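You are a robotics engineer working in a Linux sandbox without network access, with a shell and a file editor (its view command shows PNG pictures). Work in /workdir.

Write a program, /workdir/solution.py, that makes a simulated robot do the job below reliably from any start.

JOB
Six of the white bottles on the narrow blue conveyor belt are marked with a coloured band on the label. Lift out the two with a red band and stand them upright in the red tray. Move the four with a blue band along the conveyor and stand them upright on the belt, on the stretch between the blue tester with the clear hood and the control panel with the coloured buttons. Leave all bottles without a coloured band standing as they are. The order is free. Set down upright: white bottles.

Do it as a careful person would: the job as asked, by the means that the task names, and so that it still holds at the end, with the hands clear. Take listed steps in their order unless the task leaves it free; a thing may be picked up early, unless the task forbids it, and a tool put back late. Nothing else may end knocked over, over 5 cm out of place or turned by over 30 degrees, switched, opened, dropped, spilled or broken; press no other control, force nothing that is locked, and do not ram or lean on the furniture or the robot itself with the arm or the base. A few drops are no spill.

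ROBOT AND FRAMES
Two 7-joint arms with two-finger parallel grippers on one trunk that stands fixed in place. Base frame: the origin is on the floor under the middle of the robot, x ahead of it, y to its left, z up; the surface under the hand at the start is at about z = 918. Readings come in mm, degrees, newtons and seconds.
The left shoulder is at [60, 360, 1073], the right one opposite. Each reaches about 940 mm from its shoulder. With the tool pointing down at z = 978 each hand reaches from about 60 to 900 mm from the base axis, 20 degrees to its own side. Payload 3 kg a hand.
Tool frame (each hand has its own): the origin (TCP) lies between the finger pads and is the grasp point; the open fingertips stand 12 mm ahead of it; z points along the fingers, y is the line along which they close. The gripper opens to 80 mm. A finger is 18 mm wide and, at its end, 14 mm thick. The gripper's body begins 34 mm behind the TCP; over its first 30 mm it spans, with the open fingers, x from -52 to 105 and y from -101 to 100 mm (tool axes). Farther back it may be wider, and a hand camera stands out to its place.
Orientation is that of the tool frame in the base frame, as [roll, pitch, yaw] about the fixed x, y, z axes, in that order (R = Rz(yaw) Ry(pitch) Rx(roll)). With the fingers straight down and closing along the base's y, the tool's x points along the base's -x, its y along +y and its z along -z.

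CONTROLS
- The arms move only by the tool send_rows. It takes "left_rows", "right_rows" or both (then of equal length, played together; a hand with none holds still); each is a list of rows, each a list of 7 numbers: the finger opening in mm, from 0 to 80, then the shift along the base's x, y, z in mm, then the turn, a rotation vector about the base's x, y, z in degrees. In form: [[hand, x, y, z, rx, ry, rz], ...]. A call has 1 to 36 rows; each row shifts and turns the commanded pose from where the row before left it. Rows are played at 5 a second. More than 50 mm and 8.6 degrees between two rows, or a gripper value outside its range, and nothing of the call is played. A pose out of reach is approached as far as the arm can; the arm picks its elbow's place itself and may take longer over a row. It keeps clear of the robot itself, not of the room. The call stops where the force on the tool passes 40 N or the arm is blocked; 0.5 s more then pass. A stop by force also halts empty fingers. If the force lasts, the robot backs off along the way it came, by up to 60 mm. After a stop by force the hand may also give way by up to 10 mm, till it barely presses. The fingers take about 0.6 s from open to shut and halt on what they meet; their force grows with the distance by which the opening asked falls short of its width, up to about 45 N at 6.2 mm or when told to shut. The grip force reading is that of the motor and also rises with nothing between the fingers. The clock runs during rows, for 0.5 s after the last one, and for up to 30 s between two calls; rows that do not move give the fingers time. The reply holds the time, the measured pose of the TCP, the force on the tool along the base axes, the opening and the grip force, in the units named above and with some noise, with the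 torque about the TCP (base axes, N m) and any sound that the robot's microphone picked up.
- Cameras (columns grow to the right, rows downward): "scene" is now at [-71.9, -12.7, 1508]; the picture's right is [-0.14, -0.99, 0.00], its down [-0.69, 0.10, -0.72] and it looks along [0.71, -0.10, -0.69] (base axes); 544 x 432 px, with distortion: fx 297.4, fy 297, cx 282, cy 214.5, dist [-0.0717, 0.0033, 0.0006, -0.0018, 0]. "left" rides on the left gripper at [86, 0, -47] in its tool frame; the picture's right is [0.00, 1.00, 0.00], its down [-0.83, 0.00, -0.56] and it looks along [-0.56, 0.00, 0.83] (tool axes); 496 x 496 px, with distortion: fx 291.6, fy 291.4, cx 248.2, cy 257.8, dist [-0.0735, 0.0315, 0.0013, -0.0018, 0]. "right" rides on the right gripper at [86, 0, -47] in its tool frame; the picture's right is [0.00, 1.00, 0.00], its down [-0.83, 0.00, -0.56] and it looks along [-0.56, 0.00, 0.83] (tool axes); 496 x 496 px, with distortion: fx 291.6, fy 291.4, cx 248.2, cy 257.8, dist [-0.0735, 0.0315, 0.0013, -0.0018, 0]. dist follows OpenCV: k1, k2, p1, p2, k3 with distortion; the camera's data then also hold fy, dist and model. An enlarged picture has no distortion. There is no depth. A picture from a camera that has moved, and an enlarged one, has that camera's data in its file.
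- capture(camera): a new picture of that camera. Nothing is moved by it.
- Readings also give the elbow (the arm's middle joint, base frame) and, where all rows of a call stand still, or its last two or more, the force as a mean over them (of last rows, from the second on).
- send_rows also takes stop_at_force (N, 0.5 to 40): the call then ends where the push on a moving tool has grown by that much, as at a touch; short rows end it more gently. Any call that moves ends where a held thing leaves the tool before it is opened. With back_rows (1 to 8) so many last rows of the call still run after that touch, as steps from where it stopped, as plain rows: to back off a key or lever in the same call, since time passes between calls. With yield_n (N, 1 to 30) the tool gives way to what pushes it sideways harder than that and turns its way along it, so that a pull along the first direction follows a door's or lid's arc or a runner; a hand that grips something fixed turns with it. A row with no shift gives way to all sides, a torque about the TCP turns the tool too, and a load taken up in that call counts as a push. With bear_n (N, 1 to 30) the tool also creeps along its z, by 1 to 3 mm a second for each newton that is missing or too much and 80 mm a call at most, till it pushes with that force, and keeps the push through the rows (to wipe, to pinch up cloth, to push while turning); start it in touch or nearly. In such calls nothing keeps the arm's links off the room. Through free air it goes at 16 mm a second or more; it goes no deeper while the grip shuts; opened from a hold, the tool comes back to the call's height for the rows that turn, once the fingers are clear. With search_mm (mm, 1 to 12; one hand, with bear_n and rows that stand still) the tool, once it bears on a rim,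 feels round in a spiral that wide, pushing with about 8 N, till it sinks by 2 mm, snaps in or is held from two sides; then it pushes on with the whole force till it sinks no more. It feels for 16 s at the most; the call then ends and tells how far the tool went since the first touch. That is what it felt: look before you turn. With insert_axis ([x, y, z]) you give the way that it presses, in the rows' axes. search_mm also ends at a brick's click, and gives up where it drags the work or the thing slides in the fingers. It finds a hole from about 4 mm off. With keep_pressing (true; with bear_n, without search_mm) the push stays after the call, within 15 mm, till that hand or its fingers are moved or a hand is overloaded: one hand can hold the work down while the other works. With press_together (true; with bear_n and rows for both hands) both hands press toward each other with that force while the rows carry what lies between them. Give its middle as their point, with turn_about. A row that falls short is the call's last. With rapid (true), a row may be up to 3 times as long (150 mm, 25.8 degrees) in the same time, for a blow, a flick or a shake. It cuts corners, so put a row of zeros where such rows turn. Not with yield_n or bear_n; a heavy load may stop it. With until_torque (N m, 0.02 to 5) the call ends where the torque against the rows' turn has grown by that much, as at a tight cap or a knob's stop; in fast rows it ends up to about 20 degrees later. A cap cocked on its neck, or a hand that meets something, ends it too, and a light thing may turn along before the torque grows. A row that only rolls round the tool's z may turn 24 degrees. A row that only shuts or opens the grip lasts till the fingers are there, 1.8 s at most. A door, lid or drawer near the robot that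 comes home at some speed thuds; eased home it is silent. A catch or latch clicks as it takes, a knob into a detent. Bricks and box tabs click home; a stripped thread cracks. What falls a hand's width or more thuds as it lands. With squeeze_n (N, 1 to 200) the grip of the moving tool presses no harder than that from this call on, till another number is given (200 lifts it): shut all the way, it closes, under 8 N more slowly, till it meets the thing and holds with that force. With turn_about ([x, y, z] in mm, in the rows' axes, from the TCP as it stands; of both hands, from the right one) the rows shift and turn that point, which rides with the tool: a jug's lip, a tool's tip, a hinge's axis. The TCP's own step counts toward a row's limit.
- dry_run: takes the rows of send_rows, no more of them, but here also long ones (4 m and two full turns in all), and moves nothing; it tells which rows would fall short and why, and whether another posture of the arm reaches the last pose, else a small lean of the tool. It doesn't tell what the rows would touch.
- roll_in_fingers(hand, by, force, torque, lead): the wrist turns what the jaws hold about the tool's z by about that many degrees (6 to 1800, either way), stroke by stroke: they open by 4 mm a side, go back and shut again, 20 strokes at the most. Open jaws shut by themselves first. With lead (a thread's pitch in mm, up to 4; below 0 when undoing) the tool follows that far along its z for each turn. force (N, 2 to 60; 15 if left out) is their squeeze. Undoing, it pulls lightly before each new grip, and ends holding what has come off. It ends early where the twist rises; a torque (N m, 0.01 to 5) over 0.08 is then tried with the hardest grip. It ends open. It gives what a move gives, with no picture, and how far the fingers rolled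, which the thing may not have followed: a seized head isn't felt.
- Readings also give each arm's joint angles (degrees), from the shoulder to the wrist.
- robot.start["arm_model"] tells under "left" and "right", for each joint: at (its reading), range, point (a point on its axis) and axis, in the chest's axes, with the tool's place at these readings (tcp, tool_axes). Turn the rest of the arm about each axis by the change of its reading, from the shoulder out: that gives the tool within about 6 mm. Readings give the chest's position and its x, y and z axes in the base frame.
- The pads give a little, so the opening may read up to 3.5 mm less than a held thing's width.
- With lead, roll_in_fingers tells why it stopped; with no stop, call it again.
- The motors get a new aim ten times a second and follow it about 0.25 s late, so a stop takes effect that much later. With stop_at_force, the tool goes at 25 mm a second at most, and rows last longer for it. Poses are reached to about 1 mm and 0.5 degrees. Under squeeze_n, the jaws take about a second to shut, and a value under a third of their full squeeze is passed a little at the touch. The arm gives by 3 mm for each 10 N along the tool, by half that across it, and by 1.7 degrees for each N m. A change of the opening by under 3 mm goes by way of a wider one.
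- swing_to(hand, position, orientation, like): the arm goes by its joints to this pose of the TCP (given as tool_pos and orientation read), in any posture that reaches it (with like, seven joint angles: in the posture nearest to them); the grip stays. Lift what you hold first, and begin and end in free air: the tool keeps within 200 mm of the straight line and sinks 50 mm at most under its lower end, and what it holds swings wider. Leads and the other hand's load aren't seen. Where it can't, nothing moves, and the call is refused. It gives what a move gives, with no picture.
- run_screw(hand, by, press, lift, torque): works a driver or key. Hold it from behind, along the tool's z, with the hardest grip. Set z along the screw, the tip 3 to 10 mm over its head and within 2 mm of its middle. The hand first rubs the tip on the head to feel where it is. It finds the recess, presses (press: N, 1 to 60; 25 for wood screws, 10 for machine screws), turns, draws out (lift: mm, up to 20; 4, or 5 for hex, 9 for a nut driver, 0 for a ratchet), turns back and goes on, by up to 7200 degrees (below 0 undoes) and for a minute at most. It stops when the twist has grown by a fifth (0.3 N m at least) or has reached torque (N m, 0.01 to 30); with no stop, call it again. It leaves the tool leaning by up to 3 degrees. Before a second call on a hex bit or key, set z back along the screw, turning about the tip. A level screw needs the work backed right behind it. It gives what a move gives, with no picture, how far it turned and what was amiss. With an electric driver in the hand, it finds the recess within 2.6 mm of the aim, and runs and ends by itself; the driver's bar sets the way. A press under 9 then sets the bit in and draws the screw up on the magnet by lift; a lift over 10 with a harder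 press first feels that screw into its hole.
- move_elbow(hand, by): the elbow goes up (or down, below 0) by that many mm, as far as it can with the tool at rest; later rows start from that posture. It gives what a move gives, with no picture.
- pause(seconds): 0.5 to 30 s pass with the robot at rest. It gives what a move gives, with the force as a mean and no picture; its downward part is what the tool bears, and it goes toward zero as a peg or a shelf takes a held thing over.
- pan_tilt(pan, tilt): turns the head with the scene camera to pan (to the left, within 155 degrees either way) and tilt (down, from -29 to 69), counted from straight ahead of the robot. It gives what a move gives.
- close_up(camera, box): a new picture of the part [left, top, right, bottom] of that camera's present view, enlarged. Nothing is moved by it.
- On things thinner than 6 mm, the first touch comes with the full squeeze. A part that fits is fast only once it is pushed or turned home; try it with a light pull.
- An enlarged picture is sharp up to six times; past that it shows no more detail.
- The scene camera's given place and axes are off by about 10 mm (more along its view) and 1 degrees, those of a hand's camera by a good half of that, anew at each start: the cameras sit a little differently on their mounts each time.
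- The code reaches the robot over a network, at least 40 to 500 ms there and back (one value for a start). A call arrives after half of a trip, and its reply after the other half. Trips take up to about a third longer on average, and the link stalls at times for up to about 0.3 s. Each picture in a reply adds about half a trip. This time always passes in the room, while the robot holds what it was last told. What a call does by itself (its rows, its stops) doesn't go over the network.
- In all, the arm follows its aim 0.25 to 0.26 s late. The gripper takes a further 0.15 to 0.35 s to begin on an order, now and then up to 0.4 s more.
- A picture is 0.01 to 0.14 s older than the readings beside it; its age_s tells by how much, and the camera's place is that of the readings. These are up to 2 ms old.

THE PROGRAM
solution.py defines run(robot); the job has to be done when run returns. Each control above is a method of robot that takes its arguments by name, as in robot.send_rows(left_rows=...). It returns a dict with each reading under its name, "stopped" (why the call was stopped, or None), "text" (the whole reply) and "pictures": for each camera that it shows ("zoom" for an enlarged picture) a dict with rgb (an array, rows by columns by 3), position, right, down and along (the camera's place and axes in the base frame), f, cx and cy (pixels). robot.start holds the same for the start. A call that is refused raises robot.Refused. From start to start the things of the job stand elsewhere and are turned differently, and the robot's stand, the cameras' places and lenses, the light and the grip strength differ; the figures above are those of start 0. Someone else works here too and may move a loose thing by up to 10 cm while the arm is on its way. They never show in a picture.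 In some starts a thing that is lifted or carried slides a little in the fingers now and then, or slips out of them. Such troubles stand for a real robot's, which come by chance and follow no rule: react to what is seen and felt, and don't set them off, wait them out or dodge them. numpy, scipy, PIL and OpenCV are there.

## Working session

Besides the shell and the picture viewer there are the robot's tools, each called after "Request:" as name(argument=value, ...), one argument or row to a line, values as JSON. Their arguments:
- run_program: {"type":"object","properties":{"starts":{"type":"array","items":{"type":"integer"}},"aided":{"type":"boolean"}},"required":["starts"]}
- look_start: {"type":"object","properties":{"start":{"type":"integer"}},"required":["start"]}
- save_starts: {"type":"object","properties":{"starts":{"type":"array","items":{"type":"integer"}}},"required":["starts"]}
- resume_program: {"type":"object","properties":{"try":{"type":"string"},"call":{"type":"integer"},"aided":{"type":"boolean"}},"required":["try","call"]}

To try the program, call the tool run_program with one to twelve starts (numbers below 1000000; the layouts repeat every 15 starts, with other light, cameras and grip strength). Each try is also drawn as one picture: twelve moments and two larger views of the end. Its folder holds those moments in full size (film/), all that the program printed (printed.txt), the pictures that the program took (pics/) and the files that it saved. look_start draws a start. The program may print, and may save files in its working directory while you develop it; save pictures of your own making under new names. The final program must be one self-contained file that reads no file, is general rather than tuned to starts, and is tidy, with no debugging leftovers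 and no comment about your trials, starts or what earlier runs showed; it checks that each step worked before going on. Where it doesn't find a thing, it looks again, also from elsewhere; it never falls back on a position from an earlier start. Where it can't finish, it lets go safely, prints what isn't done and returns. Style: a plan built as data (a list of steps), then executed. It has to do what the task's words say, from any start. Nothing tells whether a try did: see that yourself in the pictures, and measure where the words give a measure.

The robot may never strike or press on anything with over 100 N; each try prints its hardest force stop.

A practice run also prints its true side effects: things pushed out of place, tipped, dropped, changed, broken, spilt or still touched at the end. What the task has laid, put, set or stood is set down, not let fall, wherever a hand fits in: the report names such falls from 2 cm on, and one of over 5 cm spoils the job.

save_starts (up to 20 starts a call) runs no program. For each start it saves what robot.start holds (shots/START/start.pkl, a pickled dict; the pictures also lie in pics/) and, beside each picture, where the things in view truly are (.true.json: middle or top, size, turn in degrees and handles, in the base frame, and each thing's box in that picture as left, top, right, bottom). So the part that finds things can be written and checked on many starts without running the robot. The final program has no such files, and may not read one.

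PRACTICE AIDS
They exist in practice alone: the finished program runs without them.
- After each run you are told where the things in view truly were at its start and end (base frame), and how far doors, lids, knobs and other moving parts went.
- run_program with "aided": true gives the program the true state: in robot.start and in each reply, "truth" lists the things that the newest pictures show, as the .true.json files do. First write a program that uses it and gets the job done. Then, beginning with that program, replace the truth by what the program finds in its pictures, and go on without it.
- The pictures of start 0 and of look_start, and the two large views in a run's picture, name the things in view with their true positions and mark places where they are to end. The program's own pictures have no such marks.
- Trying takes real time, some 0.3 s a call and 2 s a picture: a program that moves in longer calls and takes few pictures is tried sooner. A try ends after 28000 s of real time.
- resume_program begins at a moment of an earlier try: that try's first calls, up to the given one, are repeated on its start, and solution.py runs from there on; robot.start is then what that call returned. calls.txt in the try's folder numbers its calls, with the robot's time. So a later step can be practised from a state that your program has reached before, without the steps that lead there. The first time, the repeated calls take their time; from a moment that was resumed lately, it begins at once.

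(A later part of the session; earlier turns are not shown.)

Request:
run_program(
  starts=[92,93,94,95,96,97,98,99,100,101],
  aided=true,
)

```text
start 92: the program ran to its end; ended at 534 s after 334 calls; force stops 0; side effects: none; picture: runs/026_start92/film.png
truly, at the start (base frame, mm): reject bottle middle [720.0, 178.0, 966.0], turned 90.0 degrees; red reject tray top [474.0, -369.0, 921.0], turned -152.0 degrees; reject bottle middle [720.0, -2.0, 966.0], turned 0.0 degrees; sample bottle middle [714.0, -66.0, 966.0], turned 7.0 degrees; belt's infeed stretch top [720.0, -330.0, 920.0], turned 0.0 degrees; sample bottle middle [720.0, 43.0, 966.0], turned -90.0 degrees; sample bottle middle [720.0, 133.0, 966.0], turned 180.0 degrees; sample bottle middle [720.0, 268.0, 966.0], turned 0.0 degrees; red reject tray middle [474.0, -369.0, 935.0], turned -152.0 degrees; gold cap middle [554.0, 318.0, 1011.0], turned -96.0 degrees; gold cap middle [615.0, 318.0, 1011.0], turned -113.0 degrees; gold cap middle [496.0, 321.0, 1011.0], turned -89.0 degrees; gold cap middle [720.0, 178.0, 1009.0], turned 90.0 degrees; gold cap middle [722.0, 222.0, 1009.0], turned -63.0 degrees; gold cap middle [720.0, 133.0, 1009.0], turned 180.0 degrees; gold cap middle [720.0, 268.0, 1009.0], turned 0.0 degrees
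truly, at the end (base frame, mm): reject bottle middle [514.0, -352.0, 968.0], turned 90.0 degrees; red reject tray top [474.0, -369.0, 921.0], turned -152.0 degrees; reject bottle middle [440.0, -391.0, 968.0], turned 15.0 degrees; sample bottle middle [719.0, -434.0, 966.0], turned 7.0 degrees; belt's infeed stretch top [720.0, -330.0, 920.0], turned 0.0 degrees; sample bottle middle [725.0, -364.0, 966.0], turned -106.0 degrees; sample bottle middle [721.0, -291.0, 966.0], turned -174.0 degrees; sample bottle middle [720.0, -217.0, 966.0], turned 29.0 degrees; gold cap middle [496.0, 478.0, 1011.0], turned -87.0 degrees; gold cap middle [440.0, -391.0, 1011.0], turned 15.0 degrees; start button middle [507.0, -565.0, 982.0], slid to -0.0 (shut 0.0, open 4.0); gold cap middle [497.0, 401.0, 1011.0], turned -103.0 degrees; stop button middle [507.0, -630.0, 982.0], slid to -0.0 (shut 0.0, open 4.0); gold cap middle [554.0, 482.0, 1011.0], turned -112.0 degrees; white bottle middle [496.0, 478.0, 968.0], turned -87.0 degrees; jog button middle [507.0, -695.0, 982.0], slid to -0.0 (shut 0.0, open 4.0)
truly, parts that move: start button slides from 0 (shut) to 4 (open) mm: -0 at the start, -0 to -0 on the way, -0 at the end; stop button slides from 0 (shut) to 4 (open) mm: -0 at the start, -0 to -0 on the way, -0 at the end; jog button slides from 0 (shut) to 4 (open) mm: -0 at the start, -0 to -0 on the way, -0 at the end; test button slides from 0 (shut) to 4 (open) mm: -0 at the start, -0 to -0 on the way, -0 at the end; speed dial turns from 0 (shut) to 90 (open) degrees: 45 at the start, 45 to 45 on the way, 45 at the end; stop gate turns from 0 (shut) to 90 (open) degrees: 0 at the start, 0 to 0 on the way, 0 at the end; direction switch turns from 0 (shut) to 90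 (open) degrees: 0 at the start, 0 to 0 on the way, 0 at the end; tester hood turns from 0 (shut) to 95 (open) degrees: -0 at the start, -0 to -0 on the way, -0 at the end
  #103 TEST DROP blue@[720.1, 43.4] [ 718.   36. 1022.]
bring: test drop
  #107 t=192.3 search blue
      #120 HANG slide/off/tilt [-1.5, -0.5, -2.5, -18.2, -2.8] shares [0.71, 0.62, 0.75, 0.65, 0.54] at [687.0, -82.0, 1022.0]
  #120 t=210.4 hold_upright right@[686.8, -82.4, 1022.1] w=26.4 [720.0, -363.0]
      #124 HANG slide/off/tilt [14.5, 7.5, -1.0, 0.0, 0.8] shares [0.94, 0.53, 0.97, 0.83, 0.55] at [618.0, -60.0, 1024.0]
  #139 TEST DROP blue@[669.3, -135.4] [ 681. -156. 1022.]
bring: test drop
  #143 t=245.5 search blue
END 334

start 93: the program ran to its end; ended at 473 s after 310 calls; force stops 0; side effects: none; picture: runs/026_start93/film.png
truly, at the start (base frame, mm): reject bottle middle [770.0, 228.0, 966.0], turned 90.0 degrees; red reject tray top [369.0, 6.0, 921.0], turned 87.0 degrees; reject bottle middle [699.0, 42.0, 964.0], turned -180.0 degrees; sample bottle middle [723.0, -30.0, 964.0], turned 179.0 degrees; belt's infeed stretch top [770.0, -280.0, 920.0], turned 0.0 degrees; sample bottle middle [783.0, 75.0, 966.0], turned -2.0 degrees; sample bottle middle [770.0, 183.0, 966.0], turned 180.0 degrees; sample bottle middle [770.0, 318.0, 966.0], turned 0.0 degrees; gold cap middle [546.0, 371.0, 1011.0], turned -89.0 degrees; gold cap middle [604.0, 368.0, 1011.0], turned -96.0 degrees; gold cap middle [665.0, 368.0, 1011.0], turned -113.0 degrees; white bottle middle [546.0, 371.0, 968.0], turned -89.0 degrees; gold cap middle [547.0, 451.0, 1011.0], turned -103.0 degrees; white bottle middle [604.0, 368.0, 968.0], turned -96.0 degrees; gold cap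 middle [605.0, 452.0, 1011.0], turned -70.0 degrees; white bottle middle [665.0, 368.0, 968.0], turned -113.0 degrees
truly, at the end (base frame, mm): reject bottle middle [373.0, 52.0, 968.0], turned 90.0 degrees; red reject tray top [369.0, 6.0, 921.0], turned 87.0 degrees; reject bottle middle [366.0, -31.0, 968.0], turned -180.0 degrees; sample bottle middle [765.0, -386.0, 966.0], turned 157.0 degrees; belt's infeed stretch top [770.0, -280.0, 920.0], turned 0.0 degrees; sample bottle middle [769.0, -313.0, 966.0], turned 0.0 degrees; sample bottle middle [768.0, -243.0, 966.0], turned 158.0 degrees; sample bottle middle [767.0, -166.0, 966.0], turned 22.0 degrees; gold cap middle [546.0, 528.0, 1011.0], turned -87.0 degrees; gold cap middle [547.0, 451.0, 1011.0], turned -103.0 degrees; start button middle [557.0, -515.0, 982.0], slid to -0.0 (shut 0.0, open 4.0); stop button middle [557.0, -580.0, 982.0], slid to -0.0 (shut 0.0, open 4.0); white bottle middle [546.0, 528.0, 968.0], turned -87.0 degrees; gold cap middle [604.0, 532.0, 1011.0], turned -112.0 degrees; gold cap middle [546.0, 371.0, 1011.0], turned -89.0 degrees; jog button middle [557.0, -645.0, 982.0], slid to -0.0 (shut 0.0, open 4.0)
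truly, parts that move: start button slides from 0 (shut) to 4 (open) mm: -0 at the start, -0 to -0 on the way, -0 at the end; stop button slides from 0 (shut) to 4 (open) mm: -0 at the start, -0 to -0 on the way, -0 at the end; jog button slides from 0 (shut) to 4 (open) mm: -0 at the start, -0 to -0 on the way, -0 at the end; test button slides from 0 (shut) to 4 (open) mm: -0 at the start, -0 to -0 on the way, -0 at the end; speed dial turns from 0 (shut) to 90 (open) degrees: 45 at the start, 45 to 45 on the way, 45 at the end; stop gate turns from 0 (shut) to 90 (open) degrees: 0 at the start, 0 to 0 on the way, 0 at the end; direction switch turns from 0 (shut) to 90 (open) degrees: 0 at the start, 0 to 0 on the way, 0 at the end; tester hood turns from 0 (shut) to 95 (open) degrees: -0 at the start, -0 to -0 on the way, -0 at the end
  #45 TEST DROP blue@[723.0, -27.6] [ 725.  -51. 1020.]
bring: test drop
  #49 t=89.6 search blue
  #93 TEST DROP red@[497.0, -10.2] [ 489.  -13. 1055.]
bring: test drop
  #97 t=153.1 search red
END 310

start 94: the program ran to its end; ended at 546 s after 353 calls; force stops 0; side effects: none; picture: runs/026_start94/film.png
truly, at the start (base frame, mm): reject bottle middle [770.0, 228.0, 966.0], turned 90.0 degrees; red reject tray top [320.0, 17.0, 921.0], turned 154.0 degrees; reject bottle middle [779.0, 34.0, 966.0], turned -38.0 degrees; sample bottle middle [772.0, -47.0, 966.0], turned 138.0 degrees; belt's infeed stretch top [770.0, -280.0, 920.0], turned 0.0 degrees; sample bottle middle [770.0, 93.0, 966.0], turned -90.0 degrees; sample bottle middle [770.0, 183.0, 966.0], turned 180.0 degrees; sample bottle middle [770.0, 318.0, 966.0], turned 0.0 degrees; gold cap middle [604.0, 368.0, 1011.0], turned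 -96.0 degrees; gold cap middle [546.0, 371.0, 1011.0], turned -89.0 degrees; gold cap middle [665.0, 368.0, 1011.0], turned -113.0 degrees; gold cap middle [605.0, 452.0, 1011.0], turned -70.0 degrees; gold cap middle [547.0, 451.0, 1011.0], turned -103.0 degrees; gold cap middle [666.0, 450.0, 1011.0], turned -90.0 degrees; white bottle middle [604.0, 368.0, 968.0], turned -96.0 degrees; white bottle middle [546.0, 371.0, 968.0], turned -89.0 degrees
truly, at the end (base frame, mm): reject bottle middle [360.0, -4.0, 968.0], turned 90.0 degrees; reject bottle middle [286.0, 33.0, 968.0], turned 84.0 degrees; sample bottle middle [771.0, -387.0, 966.0], turned 130.0 degrees; belt's infeed stretch top [770.0, -280.0, 920.0], turned 0.0 degrees; sample bottle middle [770.0, -313.0, 966.0], turned -82.0 degrees; sample bottle middle [770.0, -241.0, 966.0], turned -165.0 degrees; sample bottle middle [770.0, -169.0, 966.0], turned 30.0 degrees; gold cap middle [546.0, 528.0, 1011.0], turned -87.0 degrees; gold cap middle [547.0, 451.0, 1011.0], turned -103.0 degrees; start button middle [557.0, -515.0, 982.0], slid to -0.0 (shut 0.0, open 4.0); stop button middle [557.0, -580.0, 982.0], slid to -0.0 (shut 0.0, open 4.0); white bottle middle [546.0, 528.0, 968.0], turned -87.0 degrees; gold cap middle [546.0, 371.0, 1011.0], turned -89.0 degrees; gold cap middle [604.0, 532.0, 1011.0], turned -112.0 degrees; jog button middle [557.0, -645.0, 982.0], slid to -0.0 (shut 0.0, open 4.0); white bottle middle [547.0, 451.0, 968.0], turned -103.0 degrees
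truly, parts that move: start button slides from 0 (shut) to 4 (open) mm: -0 at the start, -0 to -0 on the way, -0 at the end; stop button slides from 0 (shut) to 4 (open) mm: -0 at the start, -0 to -0 on the way, -0 at the end; jog button slides from 0 (shut) to 4 (open) mm: -0 at the start, -0 to -0 on the way, -0 at the end; test button slides from 0 (shut) to 4 (open) mm: -0 at the start, -0 to -0 on the way, -0 at the end; tester hood turns from 0 (shut) to 95 (open) degrees: -0 at the start, -0 to -0 on the way, -0 at the end; speed dial turns from 0 (shut) to 90 (open) degrees: 45 at the start, 45 to 45 on the way, 45 at the end; stop gate turns from 0 (shut) to 90 (open) degrees: 0 at the start, 0 to 0 on the way, 0 at the end; direction switch turns from 0 (shut) to 90 (open) degrees: 0 at the start, 0 to 0 on the way, 0 at the end
  #72 TEST DROP red@[701.4, -40.5] [ 686.  -40. 1020.]
bring: test drop
  #76 t=128.3 search red
  #94 TEST DROP red@[473.1, -44.8] [ 421.  -28. 1055.]
bring: test drop
  #98 t=157.6 search red
  #100 t=160.3 find_fallen red [330.0, 10.0, 938.0]
  #104 t=166.1 stand_up fallen red mid=[331.7, 9.3, 938.5] head=156 up=0.00
      #118 CLINGS -3.1
  #119 t=199.2 search red
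  #121 t=202.8 find_fallen red [529.0, 161.0, 936.0]
  #125 t=208.8 stand_up fallen red mid=[530.5, 162.6, 935.5] head=-113 up=0.00
END 353

start 95: the program ran to its end; ended at 537 s after 299 calls; force stops 0; side effects: none; picture: runs/026_start95/film.png
truly, at the start (base frame, mm): reject bottle middle [770.0, 128.0, 966.0], turned 90.0 degrees; red reject tray top [392.0, -265.0, 921.0], turned 38.0 degrees; reject bottle middle [777.0, -77.0, 966.0], turned -21.0 degrees; sample bottle middle [771.0, -156.0, 966.0], turned -147.0 degrees; belt's infeed stretch top [770.0, -380.0, 920.0], turned 0.0 degrees; sample bottle middle [770.0, -7.0, 966.0], turned -90.0 degrees; sample bottle middle [770.0, 83.0, 966.0], turned 180.0 degrees; sample bottle middle [770.0, 218.0, 966.0], turned 0.0 degrees; gold cap middle [604.0, 268.0, 1011.0], turned -96.0 degrees; gold cap middle [546.0, 271.0, 1011.0], turned -89.0 degrees; gold cap middle [665.0, 268.0, 1011.0], turned -113.0 degrees; gold cap middle [605.0, 352.0, 1011.0], turned -70.0 degrees; gold cap middle [547.0, 351.0, 1011.0], turned -103.0 degrees; white bottle middle [604.0, 268.0, 968.0], turned -96.0 degrees; gold cap middle [666.0, 350.0, 1011.0], turned -90.0 degrees; white bottle middle [546.0, 271.0, 968.0], turned -89.0 degrees
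truly, at the end (base frame, mm): reject bottle middle [422.0, -239.0, 968.0], turned 84.0 degrees; red reject tray top [392.0, -265.0, 921.0], turned 38.0 degrees; reject bottle middle [356.0, -291.0, 968.0], turned 77.0 degrees; sample bottle middle [769.0, -488.0, 966.0], turned -60.0 degrees; belt's infeed stretch top [770.0, -380.0, 920.0], turned 0.0 degrees; sample bottle middle [771.0, -415.0, 966.0], turned -113.0 degrees; sample bottle middle [769.0, -341.0, 966.0], turned 142.0 degrees; sample bottle middle [770.0, -269.0, 966.0], turned 30.0 degrees; gold cap middle [546.0, 428.0, 1011.0], turned -87.0 degrees; gold cap middle [356.0, -291.0, 1011.0], turned 77.0 degrees; start button middle [557.0, -615.0, 982.0], slid to -0.0 (shut 0.0, open 4.0); white bottle middle [546.0, 428.0, 968.0], turned -87.0 degrees; gold cap middle [547.0, 351.0, 1011.0], turned -103.0 degrees; stop button middle [557.0, -680.0, 982.0], slid to -0.0 (shut 0.0, open 4.0); gold cap middle [604.0, 432.0, 1011.0], turned -112.0 degrees; gold cap middle [422.0, -239.0, 1011.0], turned 84.0 degrees
truly, parts that move: start button slides from 0 (shut) to 4 (open) mm: -0 at the start, -0 to -0 on the way, -0 at the end; stop button slides from 0 (shut) to 4 (open) mm: -0 at the start, -0 to -0 on the way, -0 at the end; jog button slides from 0 (shut) to 4 (open) mm: -0 at the start, -0 to -0 on the way, -0 at the end; test button slides from 0 (shut) to 4 (open) mm: -0 at the start, -0 to -0 on the way, -0 at the end; speed dial turns from 0 (shut) to 90 (open) degrees: 45 at the start, 45 to 45 on the way, 45 at the end; stop gate turns from 0 (shut) to 90 (open) degrees: 0 at the start, 0 to 0 on the way, 0 at the end; direction switch turns from 0 (shut) to 90 (open) degrees: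 0 at the start, 0 to 0 on the way, 0 at the end; tester hood turns from 0 (shut) to 95 (open) degrees: -0 at the start, -0 to -0 on the way, -0 at the end
  #41 TEST DROP blue@[771.8, -156.5] [ 763. -170. 1022.]
bring: test drop
  #45 t=95.7 search blue
  #47 t=98.0 find_fallen blue [718.0, -251.0, 936.0]
  #51 t=105.3 stand_up fallen blue mid=[717.7, -249.1, 935.5] head=-105 up=0.00
  #208 TEST DROP red@[658.8, 101.6] [ 646.   93. 1020.]
bring: test drop
  #212 t=387.0 search red
END 299

start 96: the program ran to its end; ended at 562 s after 338 calls; force stops 0; side effects: none; picture: runs/026_start96/film.png
truly, at the start (base frame, mm): reject bottle middle [770.0, 178.0, 966.0], turned 90.0 degrees; red reject tray top [610.0, -197.0, 921.0], turned -73.0 degrees; reject bottle middle [711.0, -31.0, 964.0], turned -135.0 degrees; sample bottle middle [771.0, -59.0, 966.0], turned -104.0 degrees; belt's infeed stretch top [770.0, -330.0, 920.0], turned 0.0 degrees; sample bottle middle [770.0, 43.0, 966.0], turned -90.0 degrees; sample bottle middle [770.0, 133.0, 966.0], turned 180.0 degrees; sample bottle middle [770.0, 268.0, 966.0], turned 0.0 degrees; gold cap middle [546.0, 321.0, 1011.0], turned -89.0 degrees; gold cap middle [604.0, 318.0, 1011.0], turned -96.0 degrees; gold cap middle [665.0, 318.0, 1011.0], turned -113.0 degrees; gold cap middle [547.0, 401.0, 1011.0], turned -103.0 degrees; gold cap middle [605.0, 402.0, 1011.0], turned -70.0 degrees; white bottle middle [546.0, 321.0, 968.0], turned -89.0 degrees; white bottle middle [604.0, 318.0, 968.0], turned -96.0 degrees; gold cap middle [666.0, 400.0, 1011.0], turned -90.0 degrees
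truly, at the end (base frame, mm): reject bottle middle [628.0, -237.0, 968.0], turned 89.0 degrees; red reject tray top [610.0, -197.0, 921.0], turned -73.0 degrees; reject bottle middle [587.0, -131.0, 968.0], turned -56.0 degrees; sample bottle middle [770.0, -434.0, 966.0], turned -111.0 degrees; belt's infeed stretch top [770.0, -330.0, 920.0], turned 0.0 degrees; sample bottle middle [768.0, -363.0, 966.0], turned 165.0 degrees; sample bottle middle [771.0, -290.0, 966.0], turned 173.0 degrees; sample bottle middle [771.0, -221.0, 966.0], turned 37.0 degrees; gold cap middle [546.0, 478.0, 1011.0], turned -87.0 degrees; start button middle [557.0, -565.0, 982.0], slid to -0.0 (shut 0.0, open 4.0); gold cap middle [547.0, 401.0, 1011.0], turned -103.0 degrees; stop button middle [557.0, -630.0, 982.0], slid to -0.0 (shut 0.0, open 4.0); white bottle middle [546.0, 478.0, 968.0], turned -87.0 degrees; gold cap middle [604.0, 482.0, 1011.0], turned -112.0 degrees; jog button middle [557.0, -695.0, 982.0], slid to -0.0 (shut 0.0, open 4.0); white bottle middle [547.0, 401.0, 968.0], turned -103.0 degrees
truly, parts that move: start button slides from 0 (shut) to 4 (open) mm: -0 at the start, -0 to -0 on the way, -0 at the end; stop button slides from 0 (shut) to 4 (open) mm: -0 at the start, -0 to -0 on the way, -0 at the end; jog button slides from 0 (shut) to 4 (open) mm: -0 at the start, -0 to -0 on the way, -0 at the end; test button slides from 0 (shut) to 4 (open) mm: -0 at the start, -0 to -0 on the way, -0 at the end; speed dial turns from 0 (shut) to 90 (open) degrees: 45 at the start, 45 to 45 on the way, 45 at the end; stop gate turns from 0 (shut) to 90 (open) degrees: 0 at the start, 0 to 0 on the way, 0 at the end; direction switch turns from 0 (shut)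 to 90 (open) degrees: 0 at the start, 0 to 0 on the way, 0 at the end; left table drawer slides from 0 (shut) to 300 (open) mm: 0 at the start, 0 to 0 on the way, 0 at the end
  #46 TEST DROP red@[611.5, -36.6] [ 598.  -81. 1055.]
      #48 heard: thud
bring: test drop
  #50 t=92.1 search red
  #52 t=94.1 find_fallen red [622.0, -163.0, 938.0]
  #56 t=100.2 stand_up fallen red mid=[620.4, -161.1, 938.5] head=-75 up=0.00
  #70 t=127.9 search red
  #74 t=140.8 find_fallen red [426.0, 21.0, 936.0]
  #80 t=159.8 stand_up fallen red mid=[424.0, 21.0, 935.5] head=-2 up=0.00
      #81 left hand would fall short: row 15, 19, 20, 21, 22, 23, 24 (row 15: the arm would meet the other arm; short by 8.0 mm and 1.0 degrees; no clear posture reaches the last pose from here; it does with th
  #114 TEST DROP red@[547.3, -52.4] [ 587. -130. 1055.]
bring: test drop
  #118 t=230.1 search red
END 338

start 97: the program ran to its end; ended at 596 s after 369 calls; force stops 0; side effects: none; picture: runs/026_start97/film.png
truly, at the start (base frame, mm): reject bottle middle [770.0, 278.0, 966.0], turned 90.0 degrees; red reject tray top [509.0, -115.0, 921.0], turned 124.0 degrees; reject bottle middle [709.0, 98.0, 964.0], turned 60.0 degrees; sample bottle middle [775.0, -5.0, 966.0], turned 57.0 degrees; belt's infeed stretch top [770.0, -230.0, 920.0], turned 0.0 degrees; sample bottle middle [770.0, 143.0, 966.0], turned -90.0 degrees; sample bottle middle [770.0, 233.0, 966.0], turned 180.0 degrees; sample bottle middle [770.0, 368.0, 966.0], turned 0.0 degrees; gold cap middle [546.0, 421.0, 1011.0], turned -89.0 degrees; gold cap middle [604.0, 418.0, 1011.0], turned -96.0 degrees; white bottle middle [546.0, 421.0, 968.0], turned -89.0 degrees; gold cap middle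 [547.0, 501.0, 1011.0], turned -103.0 degrees; red reject tray middle [509.0, -115.0, 935.0], turned 124.0 degrees; white bottle middle [604.0, 418.0, 968.0], turned -96.0 degrees; gold cap middle [665.0, 418.0, 1011.0], turned -113.0 degrees; gold cap middle [605.0, 502.0, 1011.0], turned -70.0 degrees
truly, at the end (base frame, mm): reject bottle middle [539.0, -151.0, 968.0], turned 90.0 degrees; red reject tray top [509.0, -115.0, 921.0], turned 123.0 degrees; reject bottle middle [492.0, -82.0, 968.0], turned 60.0 degrees; sample bottle middle [770.0, -335.0, 966.0], turned 35.0 degrees; belt's infeed stretch top [770.0, -230.0, 920.0], turned 0.0 degrees; sample bottle middle [769.0, -265.0, 966.0], turned -67.0 degrees; sample bottle middle [769.0, -189.0, 966.0], turned -158.0 degrees; sample bottle middle [770.0, -117.0, 966.0], turned 45.0 degrees; gold cap middle [546.0, 578.0, 1011.0], turned -87.0 degrees; gold cap middle [547.0, 501.0, 1011.0], turned -103.0 degrees; gold cap middle [546.0, 421.0, 1011.0], turned -89.0 degrees; stop button middle [557.0, -530.0, 982.0], slid to -0.0 (shut 0.0, open 4.0); jog button middle [557.0, -595.0, 982.0], slid to -0.0 (shut 0.0, open 4.0); start button middle [557.0, -465.0, 982.0], slid to -0.0 (shut 0.0, open 4.0); white bottle middle [546.0, 578.0, 968.0], turned -87.0 degrees; white bottle middle [547.0, 501.0, 968.0], turned -103.0 degrees
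truly, parts that move: stop button slides from 0 (shut) to 4 (open) mm: -0 at the start, -0 to -0 on the way, -0 at the end; jog button slides from 0 (shut) to 4 (open) mm: -0 at the start, -0 to -0 on the way, -0 at the end; start button slides from 0 (shut) to 4 (open) mm: -0 at the start, -0 to -0 on the way, -0 at the end; test button slides from 0 (shut) to 4 (open) mm: -0 at the start, -0 to -0 on the way, -0 at the end; tester hood turns from 0 (shut) to 95 (open) degrees: -0 at the start, -0 to -0 on the way, -0 at the end; speed dial turns from 0 (shut) to 90 (open) degrees: 45 at the start, 45 to 45 on the way, 45 at the end; stop gate turns from 0 (shut) to 90 (open) degrees: 0 at the start, 0 to 0 on the way, 0 at the end; direction switch turns from 0 (shut) to 90 (open) degrees: 0 at the start, 0 to 0 on the way, 0 at the end
  #41 TEST DROP blue@[776.3, -5.5] [ 746.  -29. 1022.]
bring: test drop
  #45 t=86.9 search blue
  #47 t=88.9 find_fallen blue [682.0, -38.0, 936.0]
  #51 t=94.6 stand_up fallen blue mid=[683.7, -38.6, 935.5] head=-174 up=0.00
  #64 t=123.0 search blue
  #67 t=133.3 find_fallen blue [389.0, 95.0, 936.0]
  #71 t=139.3 stand_up fallen blue mid=[391.0, 94.4, 935.5] head=147 up=0.00
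      #72 right hand would fall short: row 11, 12, 13, 14, 15, 16, 17, 18, 19, 20, 21, 22, 23, 24 (row 11: the arm would meet the other arm; short by 26.0 mm and 6.0 degrees; no clear posture reaches the last p
  #86 t=171.5 search blue
  #88 t=175.1 find_fallen blue [481.0, 149.0, 936.0]
  #92 t=181.0 stand_up fallen blue mid=[482.3, 151.6, 935.5] head=-118 up=0.00
  #127 TEST DROP blue@[657.9, -100.3] [ 693. -161. 1020.]
bring: test drop
  #131 t=246.7 search blue
      #214 HANG slide/off/tilt [6.5, 5.0, -2.0, 2.5, -1.3] shares [0.9, 0.74, 0.95, 0.84, 0.59] at [730.0, -132.0, 1022.0]
END 369

start 98: the program ran to its end; ended at 907 s after 483 calls; force stops 0; side effects: sample bottle tipped; picture: runs/026_start98/film.png
truly, at the start (base frame, mm): reject bottle middle [770.0, 278.0, 966.0], turned 90.0 degrees; red reject tray top [437.0, 98.0, 921.0], turned -13.0 degrees; reject bottle middle [709.0, 29.0, 964.0], turned 97.0 degrees; sample bottle middle [831.0, 125.0, 964.0], turned 111.0 degrees; belt's infeed stretch top [770.0, -230.0, 920.0], turned 0.0 degrees; sample bottle middle [770.0, 143.0, 966.0], turned -90.0 degrees; sample bottle middle [770.0, 233.0, 966.0], turned 180.0 degrees; sample bottle middle [770.0, 368.0, 966.0], turned 0.0 degrees; gold cap middle [546.0, 421.0, 1011.0], turned -89.0 degrees; gold cap middle [604.0, 418.0, 1011.0], turned -96.0 degrees; white bottle middle [546.0, 421.0, 968.0], turned -89.0 degrees; gold cap middle [665.0, 418.0, 1011.0], turned -113.0 degrees; white bottle middle [604.0, 418.0, 968.0], turned -96.0 degrees; gold cap middle [547.0, 501.0, 1011.0], turned -103.0 degrees; gold cap middle [605.0, 502.0, 1011.0], turned -70.0 degrees; white bottle middle [665.0, 418.0, 968.0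], turned -113.0 degrees
truly, at the end (base frame, mm): reject bottle middle [770.0, 278.0, 966.0], turned 90.0 degrees; red reject tray top [437.0, 98.0, 921.0], turned -13.0 degrees; reject bottle middle [397.0, 108.0, 968.0], turned 97.0 degrees; sample bottle middle [831.0, 125.0, 964.0], turned 111.0 degrees; belt's infeed stretch top [770.0, -230.0, 920.0], turned 0.0 degrees; sample bottle middle [607.0, -257.0, 935.0], turned -128.0 degrees; sample bottle middle [770.0, 233.0, 966.0], turned 180.0 degrees; sample bottle middle [770.0, 368.0, 966.0], turned 0.0 degrees; gold cap middle [546.0, 578.0, 1011.0], turned -87.0 degrees; gold cap middle [547.0, 501.0, 1011.0], turned -103.0 degrees; gold cap middle [546.0, 421.0, 1011.0], turned -89.0 degrees; stop button middle [557.0, -530.0, 982.0], slid to -0.0 (shut 0.0, open 4.0); jog button middle [557.0, -595.0, 982.0], slid to -0.0 (shut 0.0, open 4.0); start button middle [557.0, -465.0, 982.0], slid to -0.0 (shut 0.0, open 4.0); white bottle middle [546.0, 578.0, 968.0], turned -87.0 degrees; white bottle middle [547.0, 501.0, 968.0], turned -103.0 degrees
truly, parts that move: stop button slides from 0 (shut) to 4 (open) mm: -0 at the start, -0 to -0 on the way, -0 at the end; jog button slides from 0 (shut) to 4 (open) mm: -0 at the start, -0 to -0 on the way, -0 at the end; start button slides from 0 (shut) to 4 (open) mm: -0 at the start, -0 to -0 on the way, -0 at the end; test button slides from 0 (shut) to 4 (open) mm: -0 at the start, -0 to -0 on the way, -0 at the end; tester hood turns from 0 (shut) to 95 (open) degrees: -0 at the start, -0 to -0 on the way, -0 at the end; speed dial turns from 0 (shut) to 90 (open) degrees: 45 at the start, 45 to 45 on the way, 45 at the end; stop gate turns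 from 0 (shut) to 90 (open) degrees: 0 at the start, 0 to 0 on the way, 0 at the end; direction switch turns from 0 (shut) to 90 (open) degrees: 0 at the start, 0 to 0 on the way, 0 at the end
n blue mid=[609.7, -259.4, 935.5] head=-35 up=0.00
  #204 t=410.0 search blue
  #206 t=412.9 find_fallen blue [610.0, -258.0, 936.0]
  #210 t=420.1 stand_up fallen blue mid=[607.8, -257.1, 935.5] head=-35 up=0.00
  #224 t=445.3 search blue
  #226 t=448.2 find_fallen blue [610.0, -258.0, 936.0]
  #230 t=455.5 stand_up fallen blue mid=[608.0, -257.7, 935.5] head=-34 up=0.00
  #244 t=480.7 search blue
  #246 t=483.4 find_fallen blue [613.0, -260.0, 936.0]
  #250 t=490.7 stand_up fallen blue mid=[610.1, -259.4, 935.5] head=-34 up=0.00
  #264 t=515.9 search blue
  #266 t=518.8 find_fallen blue [610.0, -261.0, 936.0]
  #270 t=525.9 stand_up fallen blue mid=[607.4, -260.1, 935.5] head=-35 up=0.00
  #284 t=551.4 search blue
  #286 t=554.0 find_fallen blue [610.0, -259.0, 936.0]
  #290 t=561.3 stand_up fallen blue mid=[607.9, -258.2, 935.5] head=-34 up=0.00
  #304 t=586.0 search blue
  #306 t=588.7 find_fallen blue [610.0, -260.0, 936.0]
  #310 t=596.1 stand_up fallen blue mid=[607.9, -259.2, 935.5] head=-34 up=0.00
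  #324 t=621.8 search blue
  #326 t=624.7 find_fallen blue [612.0, -261.0, 936.0]
  #330 t=632.1 stand_up fallen blue mid=[609.3, -260.1, 935.5] head=-35 up=0.00
  #343 t=656.6 search blue
  #345 t=659.4 find_fallen blue [609.0, -261.0, 936.0]
  #349 t=666.7 stand_up fallen blue mid=[607.2, -260.4, 935.5] head=-35 up=0.00
  #363 t=691.7 search blue
  #365 t=694.4 find_fallen blue [610.0, -260.0, 936.0]
  #369 t=701.8 stand_up fallen blue mid=[608.2, -258.9, 935.5] head=-35 up=0.00
  #383 t=727.9 search blue
  #385 t=730.8 find_fallen blue [610.0, -259.0, 936.0]
  #389 t=738.2 stand_up fallen blue mid=[607.3, -258.5, 935.5] head=-34 up=0.00
  #403 t=763.8 search blue
  #405 t=766.4 find_fallen blue [612.0, -261.0, 936.0]
  #409 t=773.6 stand_up fallen blue mid=[609.2, -259.6, 935.5] head=-35 up=0.00
  #423 t=797.3 search blue
  #425 t=800.3 find_fallen blue [612.0, -260.0, 936.0]
  #429 t=807.5 stand_up fallen blue mid=[609.8, -259.2, 935.5] head=-34 up=0.00
  #442 t=832.0 search blue
  #444 t=834.6 find_fallen blue [611.0, -260.0, 936.0]
  #448 t=841.8 stand_up fallen blue mid=[608.3, -258.2, 935.5] head=-34 up=0.00
  #462 t=867.4 search blue
  #464 t=870.1 find_fallen blue [610.0, -260.0, 936.0]
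  #468 t=877.2 stand_up fallen blue mid=[607.9, -258.3, 935.5] head=-33 up=0.00
not done: 1 of 2 bottles with a red band were set in place, and that is not confirmed
not done: 0 of 4 bottles with a blue band were set in place, and that is not confirmed
END 483

start 99: the program ran to its end; ended at 915 s after 541 calls; force stops 0; side effects: retained tipped; picture: runs/026_start99/film.png
truly, at the start (base frame, mm): reject bottle middle [770.0, 228.0, 966.0], turned 90.0 degrees; red reject tray top [443.0, -228.0, 921.0], turned 54.0 degrees; reject bottle middle [713.0, 62.0, 964.0], turned -20.0 degrees; sample bottle middle [819.0, -12.0, 964.0], turned -175.0 degrees; belt's infeed stretch top [770.0, -280.0, 920.0], turned 0.0 degrees; sample bottle middle [770.0, 93.0, 966.0], turned -90.0 degrees; sample bottle middle [770.0, 183.0, 966.0], turned 180.0 degrees; sample bottle middle [770.0, 318.0, 966.0], turned 0.0 degrees; gold cap middle [546.0, 371.0, 1011.0], turned -89.0 degrees; gold cap middle [604.0, 368.0, 1011.0], turned -96.0 degrees; white bottle middle [546.0, 371.0, 968.0], turned -89.0 degrees; gold cap middle [665.0, 368.0, 1011.0], turned -113.0 degrees; white bottle middle [604.0, 368.0, 968.0], turned -96.0 degrees; gold cap middle [547.0, 451.0, 1011.0], turned -103.0 degrees; gold cap middle [605.0, 452.0, 1011.0], turned -70.0 degrees; white bottle middle [665.0, 368.0, 968.0], turned -113.0 degrees
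truly, at the end (base frame, mm): reject bottle middle [770.0, 228.0, 966.0], turned 90.0 degrees; red reject tray top [443.0, -228.0, 921.0], turned 54.0 degrees; reject bottle middle [415.0, -266.0, 968.0], turned -20.0 degrees; sample bottle middle [774.0, -384.0, 966.0], turned 162.0 degrees; belt's infeed stretch top [770.0, -280.0, 920.0], turned 0.0 degrees; sample bottle middle [774.0, -323.0, 966.0], turned -133.0 degrees; sample bottle middle [618.0, -327.0, 935.0], turned -132.0 degrees; sample bottle middle [770.0, 318.0, 966.0], turned 0.0 degrees; gold cap middle [546.0, 528.0, 1011.0], turned -87.0 degrees; gold cap middle [547.0, 451.0, 1011.0], turned -103.0 degrees; start button middle [557.0, -515.0, 982.0], slid to -0.0 (shut 0.0, open 4.0); stop button middle [557.0, -580.0, 982.0], slid to -0.0 (shut 0.0, open 4.0); white bottle middle [546.0, 528.0, 968.0], turned -87.0 degrees; gold cap middle [604.0, 532.0, 1011.0], turned -112.0 degrees; gold cap middle [546.0, 371.0, 1011.0], turned -89.0 degrees; jog button middle [557.0, -645.0, 982.0], slid to -0.0 (shut 0.0, open 4.0)
truly, parts that move: start button slides from 0 (shut) to 4 (open) mm: -0 at the start, -0 to -0 on the way, -0 at the end; stop button slides from 0 (shut) to 4 (open) mm: -0 at the start, -0 to -0 on the way, -0 at the end; jog button slides from 0 (shut) to 4 (open) mm: -0 at the start, -0 to -0 on the way, -0 at the end; test button slides from 0 (shut) to 4 (open) mm: -0 at the start, -0 to -0 on the way, -0 at the end; speed dial turns from 0 (shut) to 90 (open) degrees: 45 at the start, 45 to 45 on the way, 45 at the end; stop gate turns from 0 (shut) to 90 (open) degrees: 0 at the start, 0 to 0 on the way, 0 at the end; direction switch turns from 0 (shut) to 90 (open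) degrees: 0 at the start, 0 to 0 on the way, 0 at the end; counter reset button slides from 0 (shut) to 4 (open) mm: -0 at the start, -0 to -0 on the way, -0 at the end

  #276 t=484.9 stand_up fallen blue mid=[618.8, -329.2, 935.5] head=-43 up=0.00
      #288 CLINGS 3.6
  #289 t=507.2 search blue
  #291 t=509.9 find_fallen blue [621.0, -330.0, 936.0]
  #295 t=516.4 stand_up fallen blue mid=[619.0, -328.5, 935.5] head=-42 up=0.00
  #308 t=538.5 search blue
  #310 t=541.2 find_fallen blue [621.0, -328.0, 936.0]
  #314 t=547.8 stand_up fallen blue mid=[618.5, -327.9, 935.5] head=-43 up=0.00
  #327 t=569.5 search blue
  #329 t=572.2 find_fallen blue [621.0, -329.0, 936.0]
  #333 t=578.8 stand_up fallen blue mid=[619.3, -327.6, 935.5] head=-44 up=0.00
  #347 t=601.3 search blue
  #349 t=603.9 find_fallen blue [623.0, -330.0, 936.0]
  #353 t=610.3 stand_up fallen blue mid=[620.0, -328.7, 935.5] head=-41 up=0.00
      #365 CLINGS 3.4
  #366 t=631.7 search blue
  #368 t=634.4 find_fallen blue [620.0, -329.0, 936.0]
  #372 t=640.9 stand_up fallen blue mid=[619.0, -327.6, 935.5] head=-42 up=0.00
  #385 t=662.7 search blue
  #387 t=665.4 find_fallen blue [620.0, -330.0, 936.0]
  #391 t=671.9 stand_up fallen blue mid=[619.0, -328.0, 935.5] head=-42 up=0.00
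  #404 t=693.7 search blue
  #406 t=696.2 find_fallen blue [620.0, -330.0, 936.0]
  #410 t=702.6 stand_up fallen blue mid=[618.0, -328.4, 935.5] head=-43 up=0.00
      #422 CLINGS 3.6
  #423 t=723.5 search blue
  #425 t=726.3 find_fallen blue [620.0, -330.0, 936.0]
  #429 t=732.7 stand_up fallen blue mid=[617.8, -329.2, 935.5] head=-43 up=0.00
      #441 CLINGS 3.1
  #442 t=754.5 search blue
  #444 t=757.2 find_fallen blue [621.0, -330.0, 936.0]
  #448 t=763.7 stand_up fallen blue mid=[619.5, -328.0, 935.5] head=-42 up=0.00
      #460 CLINGS 3.8
  #461 t=785.6 search blue
  #463 t=788.3 find_fallen blue [620.0, -331.0, 936.0]
  #467 t=794.8 stand_up fallen blue mid=[618.5, -328.5, 935.5] head=-42 up=0.00
  #481 t=817.0 search blue
  #483 t=819.7 find_fallen blue [621.0, -330.0, 936.0]
  #487 t=826.2 stand_up fallen blue mid=[619.1, -327.9, 935.5] head=-42 up=0.00
      #499 CLINGS 3.4
  #500 t=847.6 search blue
  #502 t=850.4 find_fallen blue [621.0, -331.0, 936.0]
  #506 t=856.9 stand_up fallen blue mid=[618.5, -329.9, 935.5] head=-43 up=0.00
  #520 t=879.5 search blue
  #522 t=882.1 find_fallen blue [620.0, -330.0, 936.0]
  #526 t=888.6 stand_up fallen blue mid=[618.7, -328.3, 935.5] head=-42 up=0.00
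not done: 1 of 2 bottles with a red band were set in place, and that is not confirmed
not done: 2 of 4 bottles with a blue band were set in place, and that is not confirmed
END 541

start 100: the program ran to its end; ended at 478 s after 312 calls; force stops 0; side effects: none; picture: runs/026_start100/film.png
truly, at the start (base frame, mm): reject bottle middle [820.0, 228.0, 966.0], turned 90.0 degrees; red reject tray top [550.0, -183.0, 921.0], turned 25.0 degrees; reject bottle middle [773.0, 59.0, 964.0], turned 82.0 degrees; sample bottle middle [820.0, -52.0, 966.0], turned -39.0 degrees; belt's infeed stretch top [820.0, -280.0, 920.0], turned 0.0 degrees; sample bottle middle [820.0, 93.0, 966.0], turned -90.0 degrees; sample bottle middle [820.0, 183.0, 966.0], turned 180.0 degrees; sample bottle middle [820.0, 318.0, 966.0], turned 0.0 degrees; gold cap middle [596.0, 371.0, 1011.0], turned -89.0 degrees; gold cap middle [654.0, 368.0, 1011.0], turned -96.0 degrees; gold cap middle [715.0, 368.0, 1011.0], turned -113.0 degrees; white bottle middle [596.0, 371.0, 968.0], turned -89.0 degrees; white bottle middle [654.0, 368.0, 968.0], turned -96.0 degrees; gold cap middle [597.0, 451.0, 1011.0], turned -103.0 degrees; gold cap middle [655.0, 452.0, 1011.0], turned -70.0 degrees; gold cap middle [820.0, 228.0, 1009.0], turned 90.0 degrees
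truly, at the end (base frame, mm): reject bottle middle [593.0, -165.0, 968.0], turned 75.0 degrees; red reject tray top [550.0, -183.0, 921.0], turned 25.0 degrees; reject bottle middle [517.0, -200.0, 968.0], turned 82.0 degrees; sample bottle middle [819.0, -385.0, 966.0], turned -54.0 degrees; belt's infeed stretch top [820.0, -280.0, 920.0], turned 0.0 degrees; sample bottle middle [819.0, -312.0, 966.0], turned -82.0 degrees; sample bottle middle [819.0, -241.0, 966.0], turned 157.0 degrees; sample bottle middle [820.0, -168.0, 966.0], turned 31.0 degrees; gold cap middle [596.0, 528.0, 1011.0], turned -87.0 degrees; gold cap middle [597.0, 451.0, 1011.0], turned -103.0 degrees; start button middle [607.0, -515.0, 982.0], slid to -0.0 (shut 0.0, open 4.0); stop button middle [607.0, -580.0, 982.0], slid to -0.0 (shut 0.0, open 4.0); white bottle middle [596.0, 528.0, 968.0], turned -87.0 degrees; gold cap middle [596.0, 371.0, 1011.0], turned -89.0 degrees; jog button middle [607.0, -645.0, 982.0], slid to -0.0 (shut 0.0, open 4.0); white bottle middle [597.0, 451.0, 968.0], turned -103.0 degrees
truly, parts that move: start button slides from 0 (shut) to 4 (open) mm: -0 at the start, -0 to -0 on the way, -0 at the end; stop button slides from 0 (shut) to 4 (open) mm: -0 at the start, -0 to -0 on the way, -0 at the end; jog button slides from 0 (shut) to 4 (open) mm: -0 at the start, -0 to -0 on the way, -0 at the end; test button slides from 0 (shut) to 4 (open) mm: -0 at the start, -0 to -0 on the way, -0 at the end; speed dial turns from 0 (shut) to 90 (open) degrees: 45 at the start, 45 to 45 on the way, 45 at the end; stop gate turns from 0 (shut) to 90 (open) degrees: 0 at the start, 0 to 0 on the way, 0 at the end; direction switch turns from 0 (shut) to 90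 (open) degrees: 0 at the start, 0 to 0 on the way, 0 at the end; tester hood turns from 0 (shut) to 95 (open) degrees: -0 at the start, -0 to -0 on the way, -0 at the end
  #201 TEST DROP red@[681.7, 118.1] [ 685.   95. 1020.]
bring: test drop
  #205 t=310.1 search red
  #224 TEST DROP red@[681.8, -94.3] [ 665. -120. 1055.]
bring: test drop
  #228 t=345.8 search red
END 312

start 101: the program ran to its end; ended at 505 s after 302 calls; force stops 0; side effects: none; picture: runs/026_start101/film.png
truly, at the start (base frame, mm): reject bottle middle [770.0, 228.0, 966.0], turned 90.0 degrees; red reject tray top [471.0, -73.0, 921.0], turned 96.0 degrees; reject bottle middle [770.0, 48.0, 966.0], turned 0.0 degrees; sample bottle middle [780.0, -34.0, 966.0], turned 28.0 degrees; belt's infeed stretch top [770.0, -280.0, 920.0], turned 0.0 degrees; sample bottle middle [770.0, 93.0, 966.0], turned -90.0 degrees; sample bottle middle [770.0, 183.0, 966.0], turned 180.0 degrees; sample bottle middle [770.0, 318.0, 966.0], turned 0.0 degrees; gold cap middle [546.0, 371.0, 1011.0], turned -89.0 degrees; gold cap middle [604.0, 368.0, 1011.0], turned -96.0 degrees; white bottle middle [546.0, 371.0, 968.0], turned -89.0 degrees; gold cap middle [547.0, 451.0, 1011.0], turned -103.0 degrees; white bottle middle [604.0, 368.0, 968.0], turned -96.0 degrees; gold cap middle [605.0, 452.0, 1011.0], turned -70.0 degrees; gold cap middle [665.0, 368.0, 1011.0], turned -113.0 degrees; white bottle middle [547.0, 451.0, 968.0], turned -103.0 degrees
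truly, at the end (base frame, mm): reject bottle middle [476.0, -115.0, 968.0], turned 80.0 degrees; red reject tray top [471.0, -73.0, 921.0], turned 96.0 degrees; reject bottle middle [469.0, -32.0, 968.0], turned 0.0 degrees; sample bottle middle [770.0, -388.0, 966.0], turned 28.0 degrees; belt's infeed stretch top [770.0, -280.0, 920.0], turned 0.0 degrees; sample bottle middle [769.0, -316.0, 966.0], turned -124.0 degrees; sample bottle middle [770.0, -241.0, 966.0], turned -157.0 degrees; sample bottle middle [771.0, -170.0, 966.0], turned 67.0 degrees; gold cap middle [546.0, 528.0, 1011.0], turned -87.0 degrees; gold cap middle [547.0, 451.0, 1011.0], turned -103.0 degrees; start button middle [557.0, -515.0, 982.0], slid to -0.0 (shut 0.0, open 4.0); stop button middle [557.0, -580.0, 982.0], slid to -0.0 (shut 0.0, open 4.0); white bottle middle [546.0, 528.0, 968.0], turned -87.0 degrees; gold cap middle [604.0, 532.0, 1011.0], turned -112.0 degrees; gold cap middle [546.0, 371.0, 1011.0], turned -89.0 degrees; jog button middle [557.0, -645.0, 982.0], slid to -0.0 (shut 0.0, open 4.0)
truly, parts that move: start button slides from 0 (shut) to 4 (open) mm: -0 at the start, -0 to -0 on the way, -0 at the end; stop button slides from 0 (shut) to 4 (open) mm: -0 at the start, -0 to -0 on the way, -0 at the end; jog button slides from 0 (shut) to 4 (open) mm: -0 at the start, -0 to -0 on the way, -0 at the end; test button slides from 0 (shut) to 4 (open) mm: -0 at the start, -0 to -0 on the way, -0 at the end; tester hood turns from 0 (shut) to 95 (open) degrees: -0 at the start, -0 to -0 on the way, -0 at the end; speed dial turns from 0 (shut) to 90 (open) degrees: 45 at the start, 45 to 45 on the way, 45 at the end; stop gate turns from 0 (shut) to 90 (open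) degrees: 0 at the start, 0 to 0 on the way, 0 at the end; direction switch turns from 0 (shut) to 90 (open) degrees: 0 at the start, 0 to 0 on the way, 0 at the end
      #100 HANG slide/off/tilt [14.8, 1.0, -0.5, 0.6, -0.1] shares [0.92, 0.65, 0.97, 0.92, 0.56] at [734.0, 16.0, 1022.0]
  #100 t=171.4 hold_upright left@[734.5, 15.5, 1022.5] w=27.1 [650.0, -50.0]
      #104 HANG slide/off/tilt [14.5, 1.5, -1.0, 0.8, -0.2] shares [0.96, 0.57, 0.98, 0.91, 0.54] at [652.0, -49.0, 1035.0]
  #122 TEST DROP blue@[688.3, -128.0] [ 714. -177. 1021.]
bring: test drop
  #126 t=216.7 search blue
  #210 TEST DROP red@[673.3, 204.7] [ 625.  160. 1020.]
bring: test drop
  #214 t=361.3 search red
END 302
```

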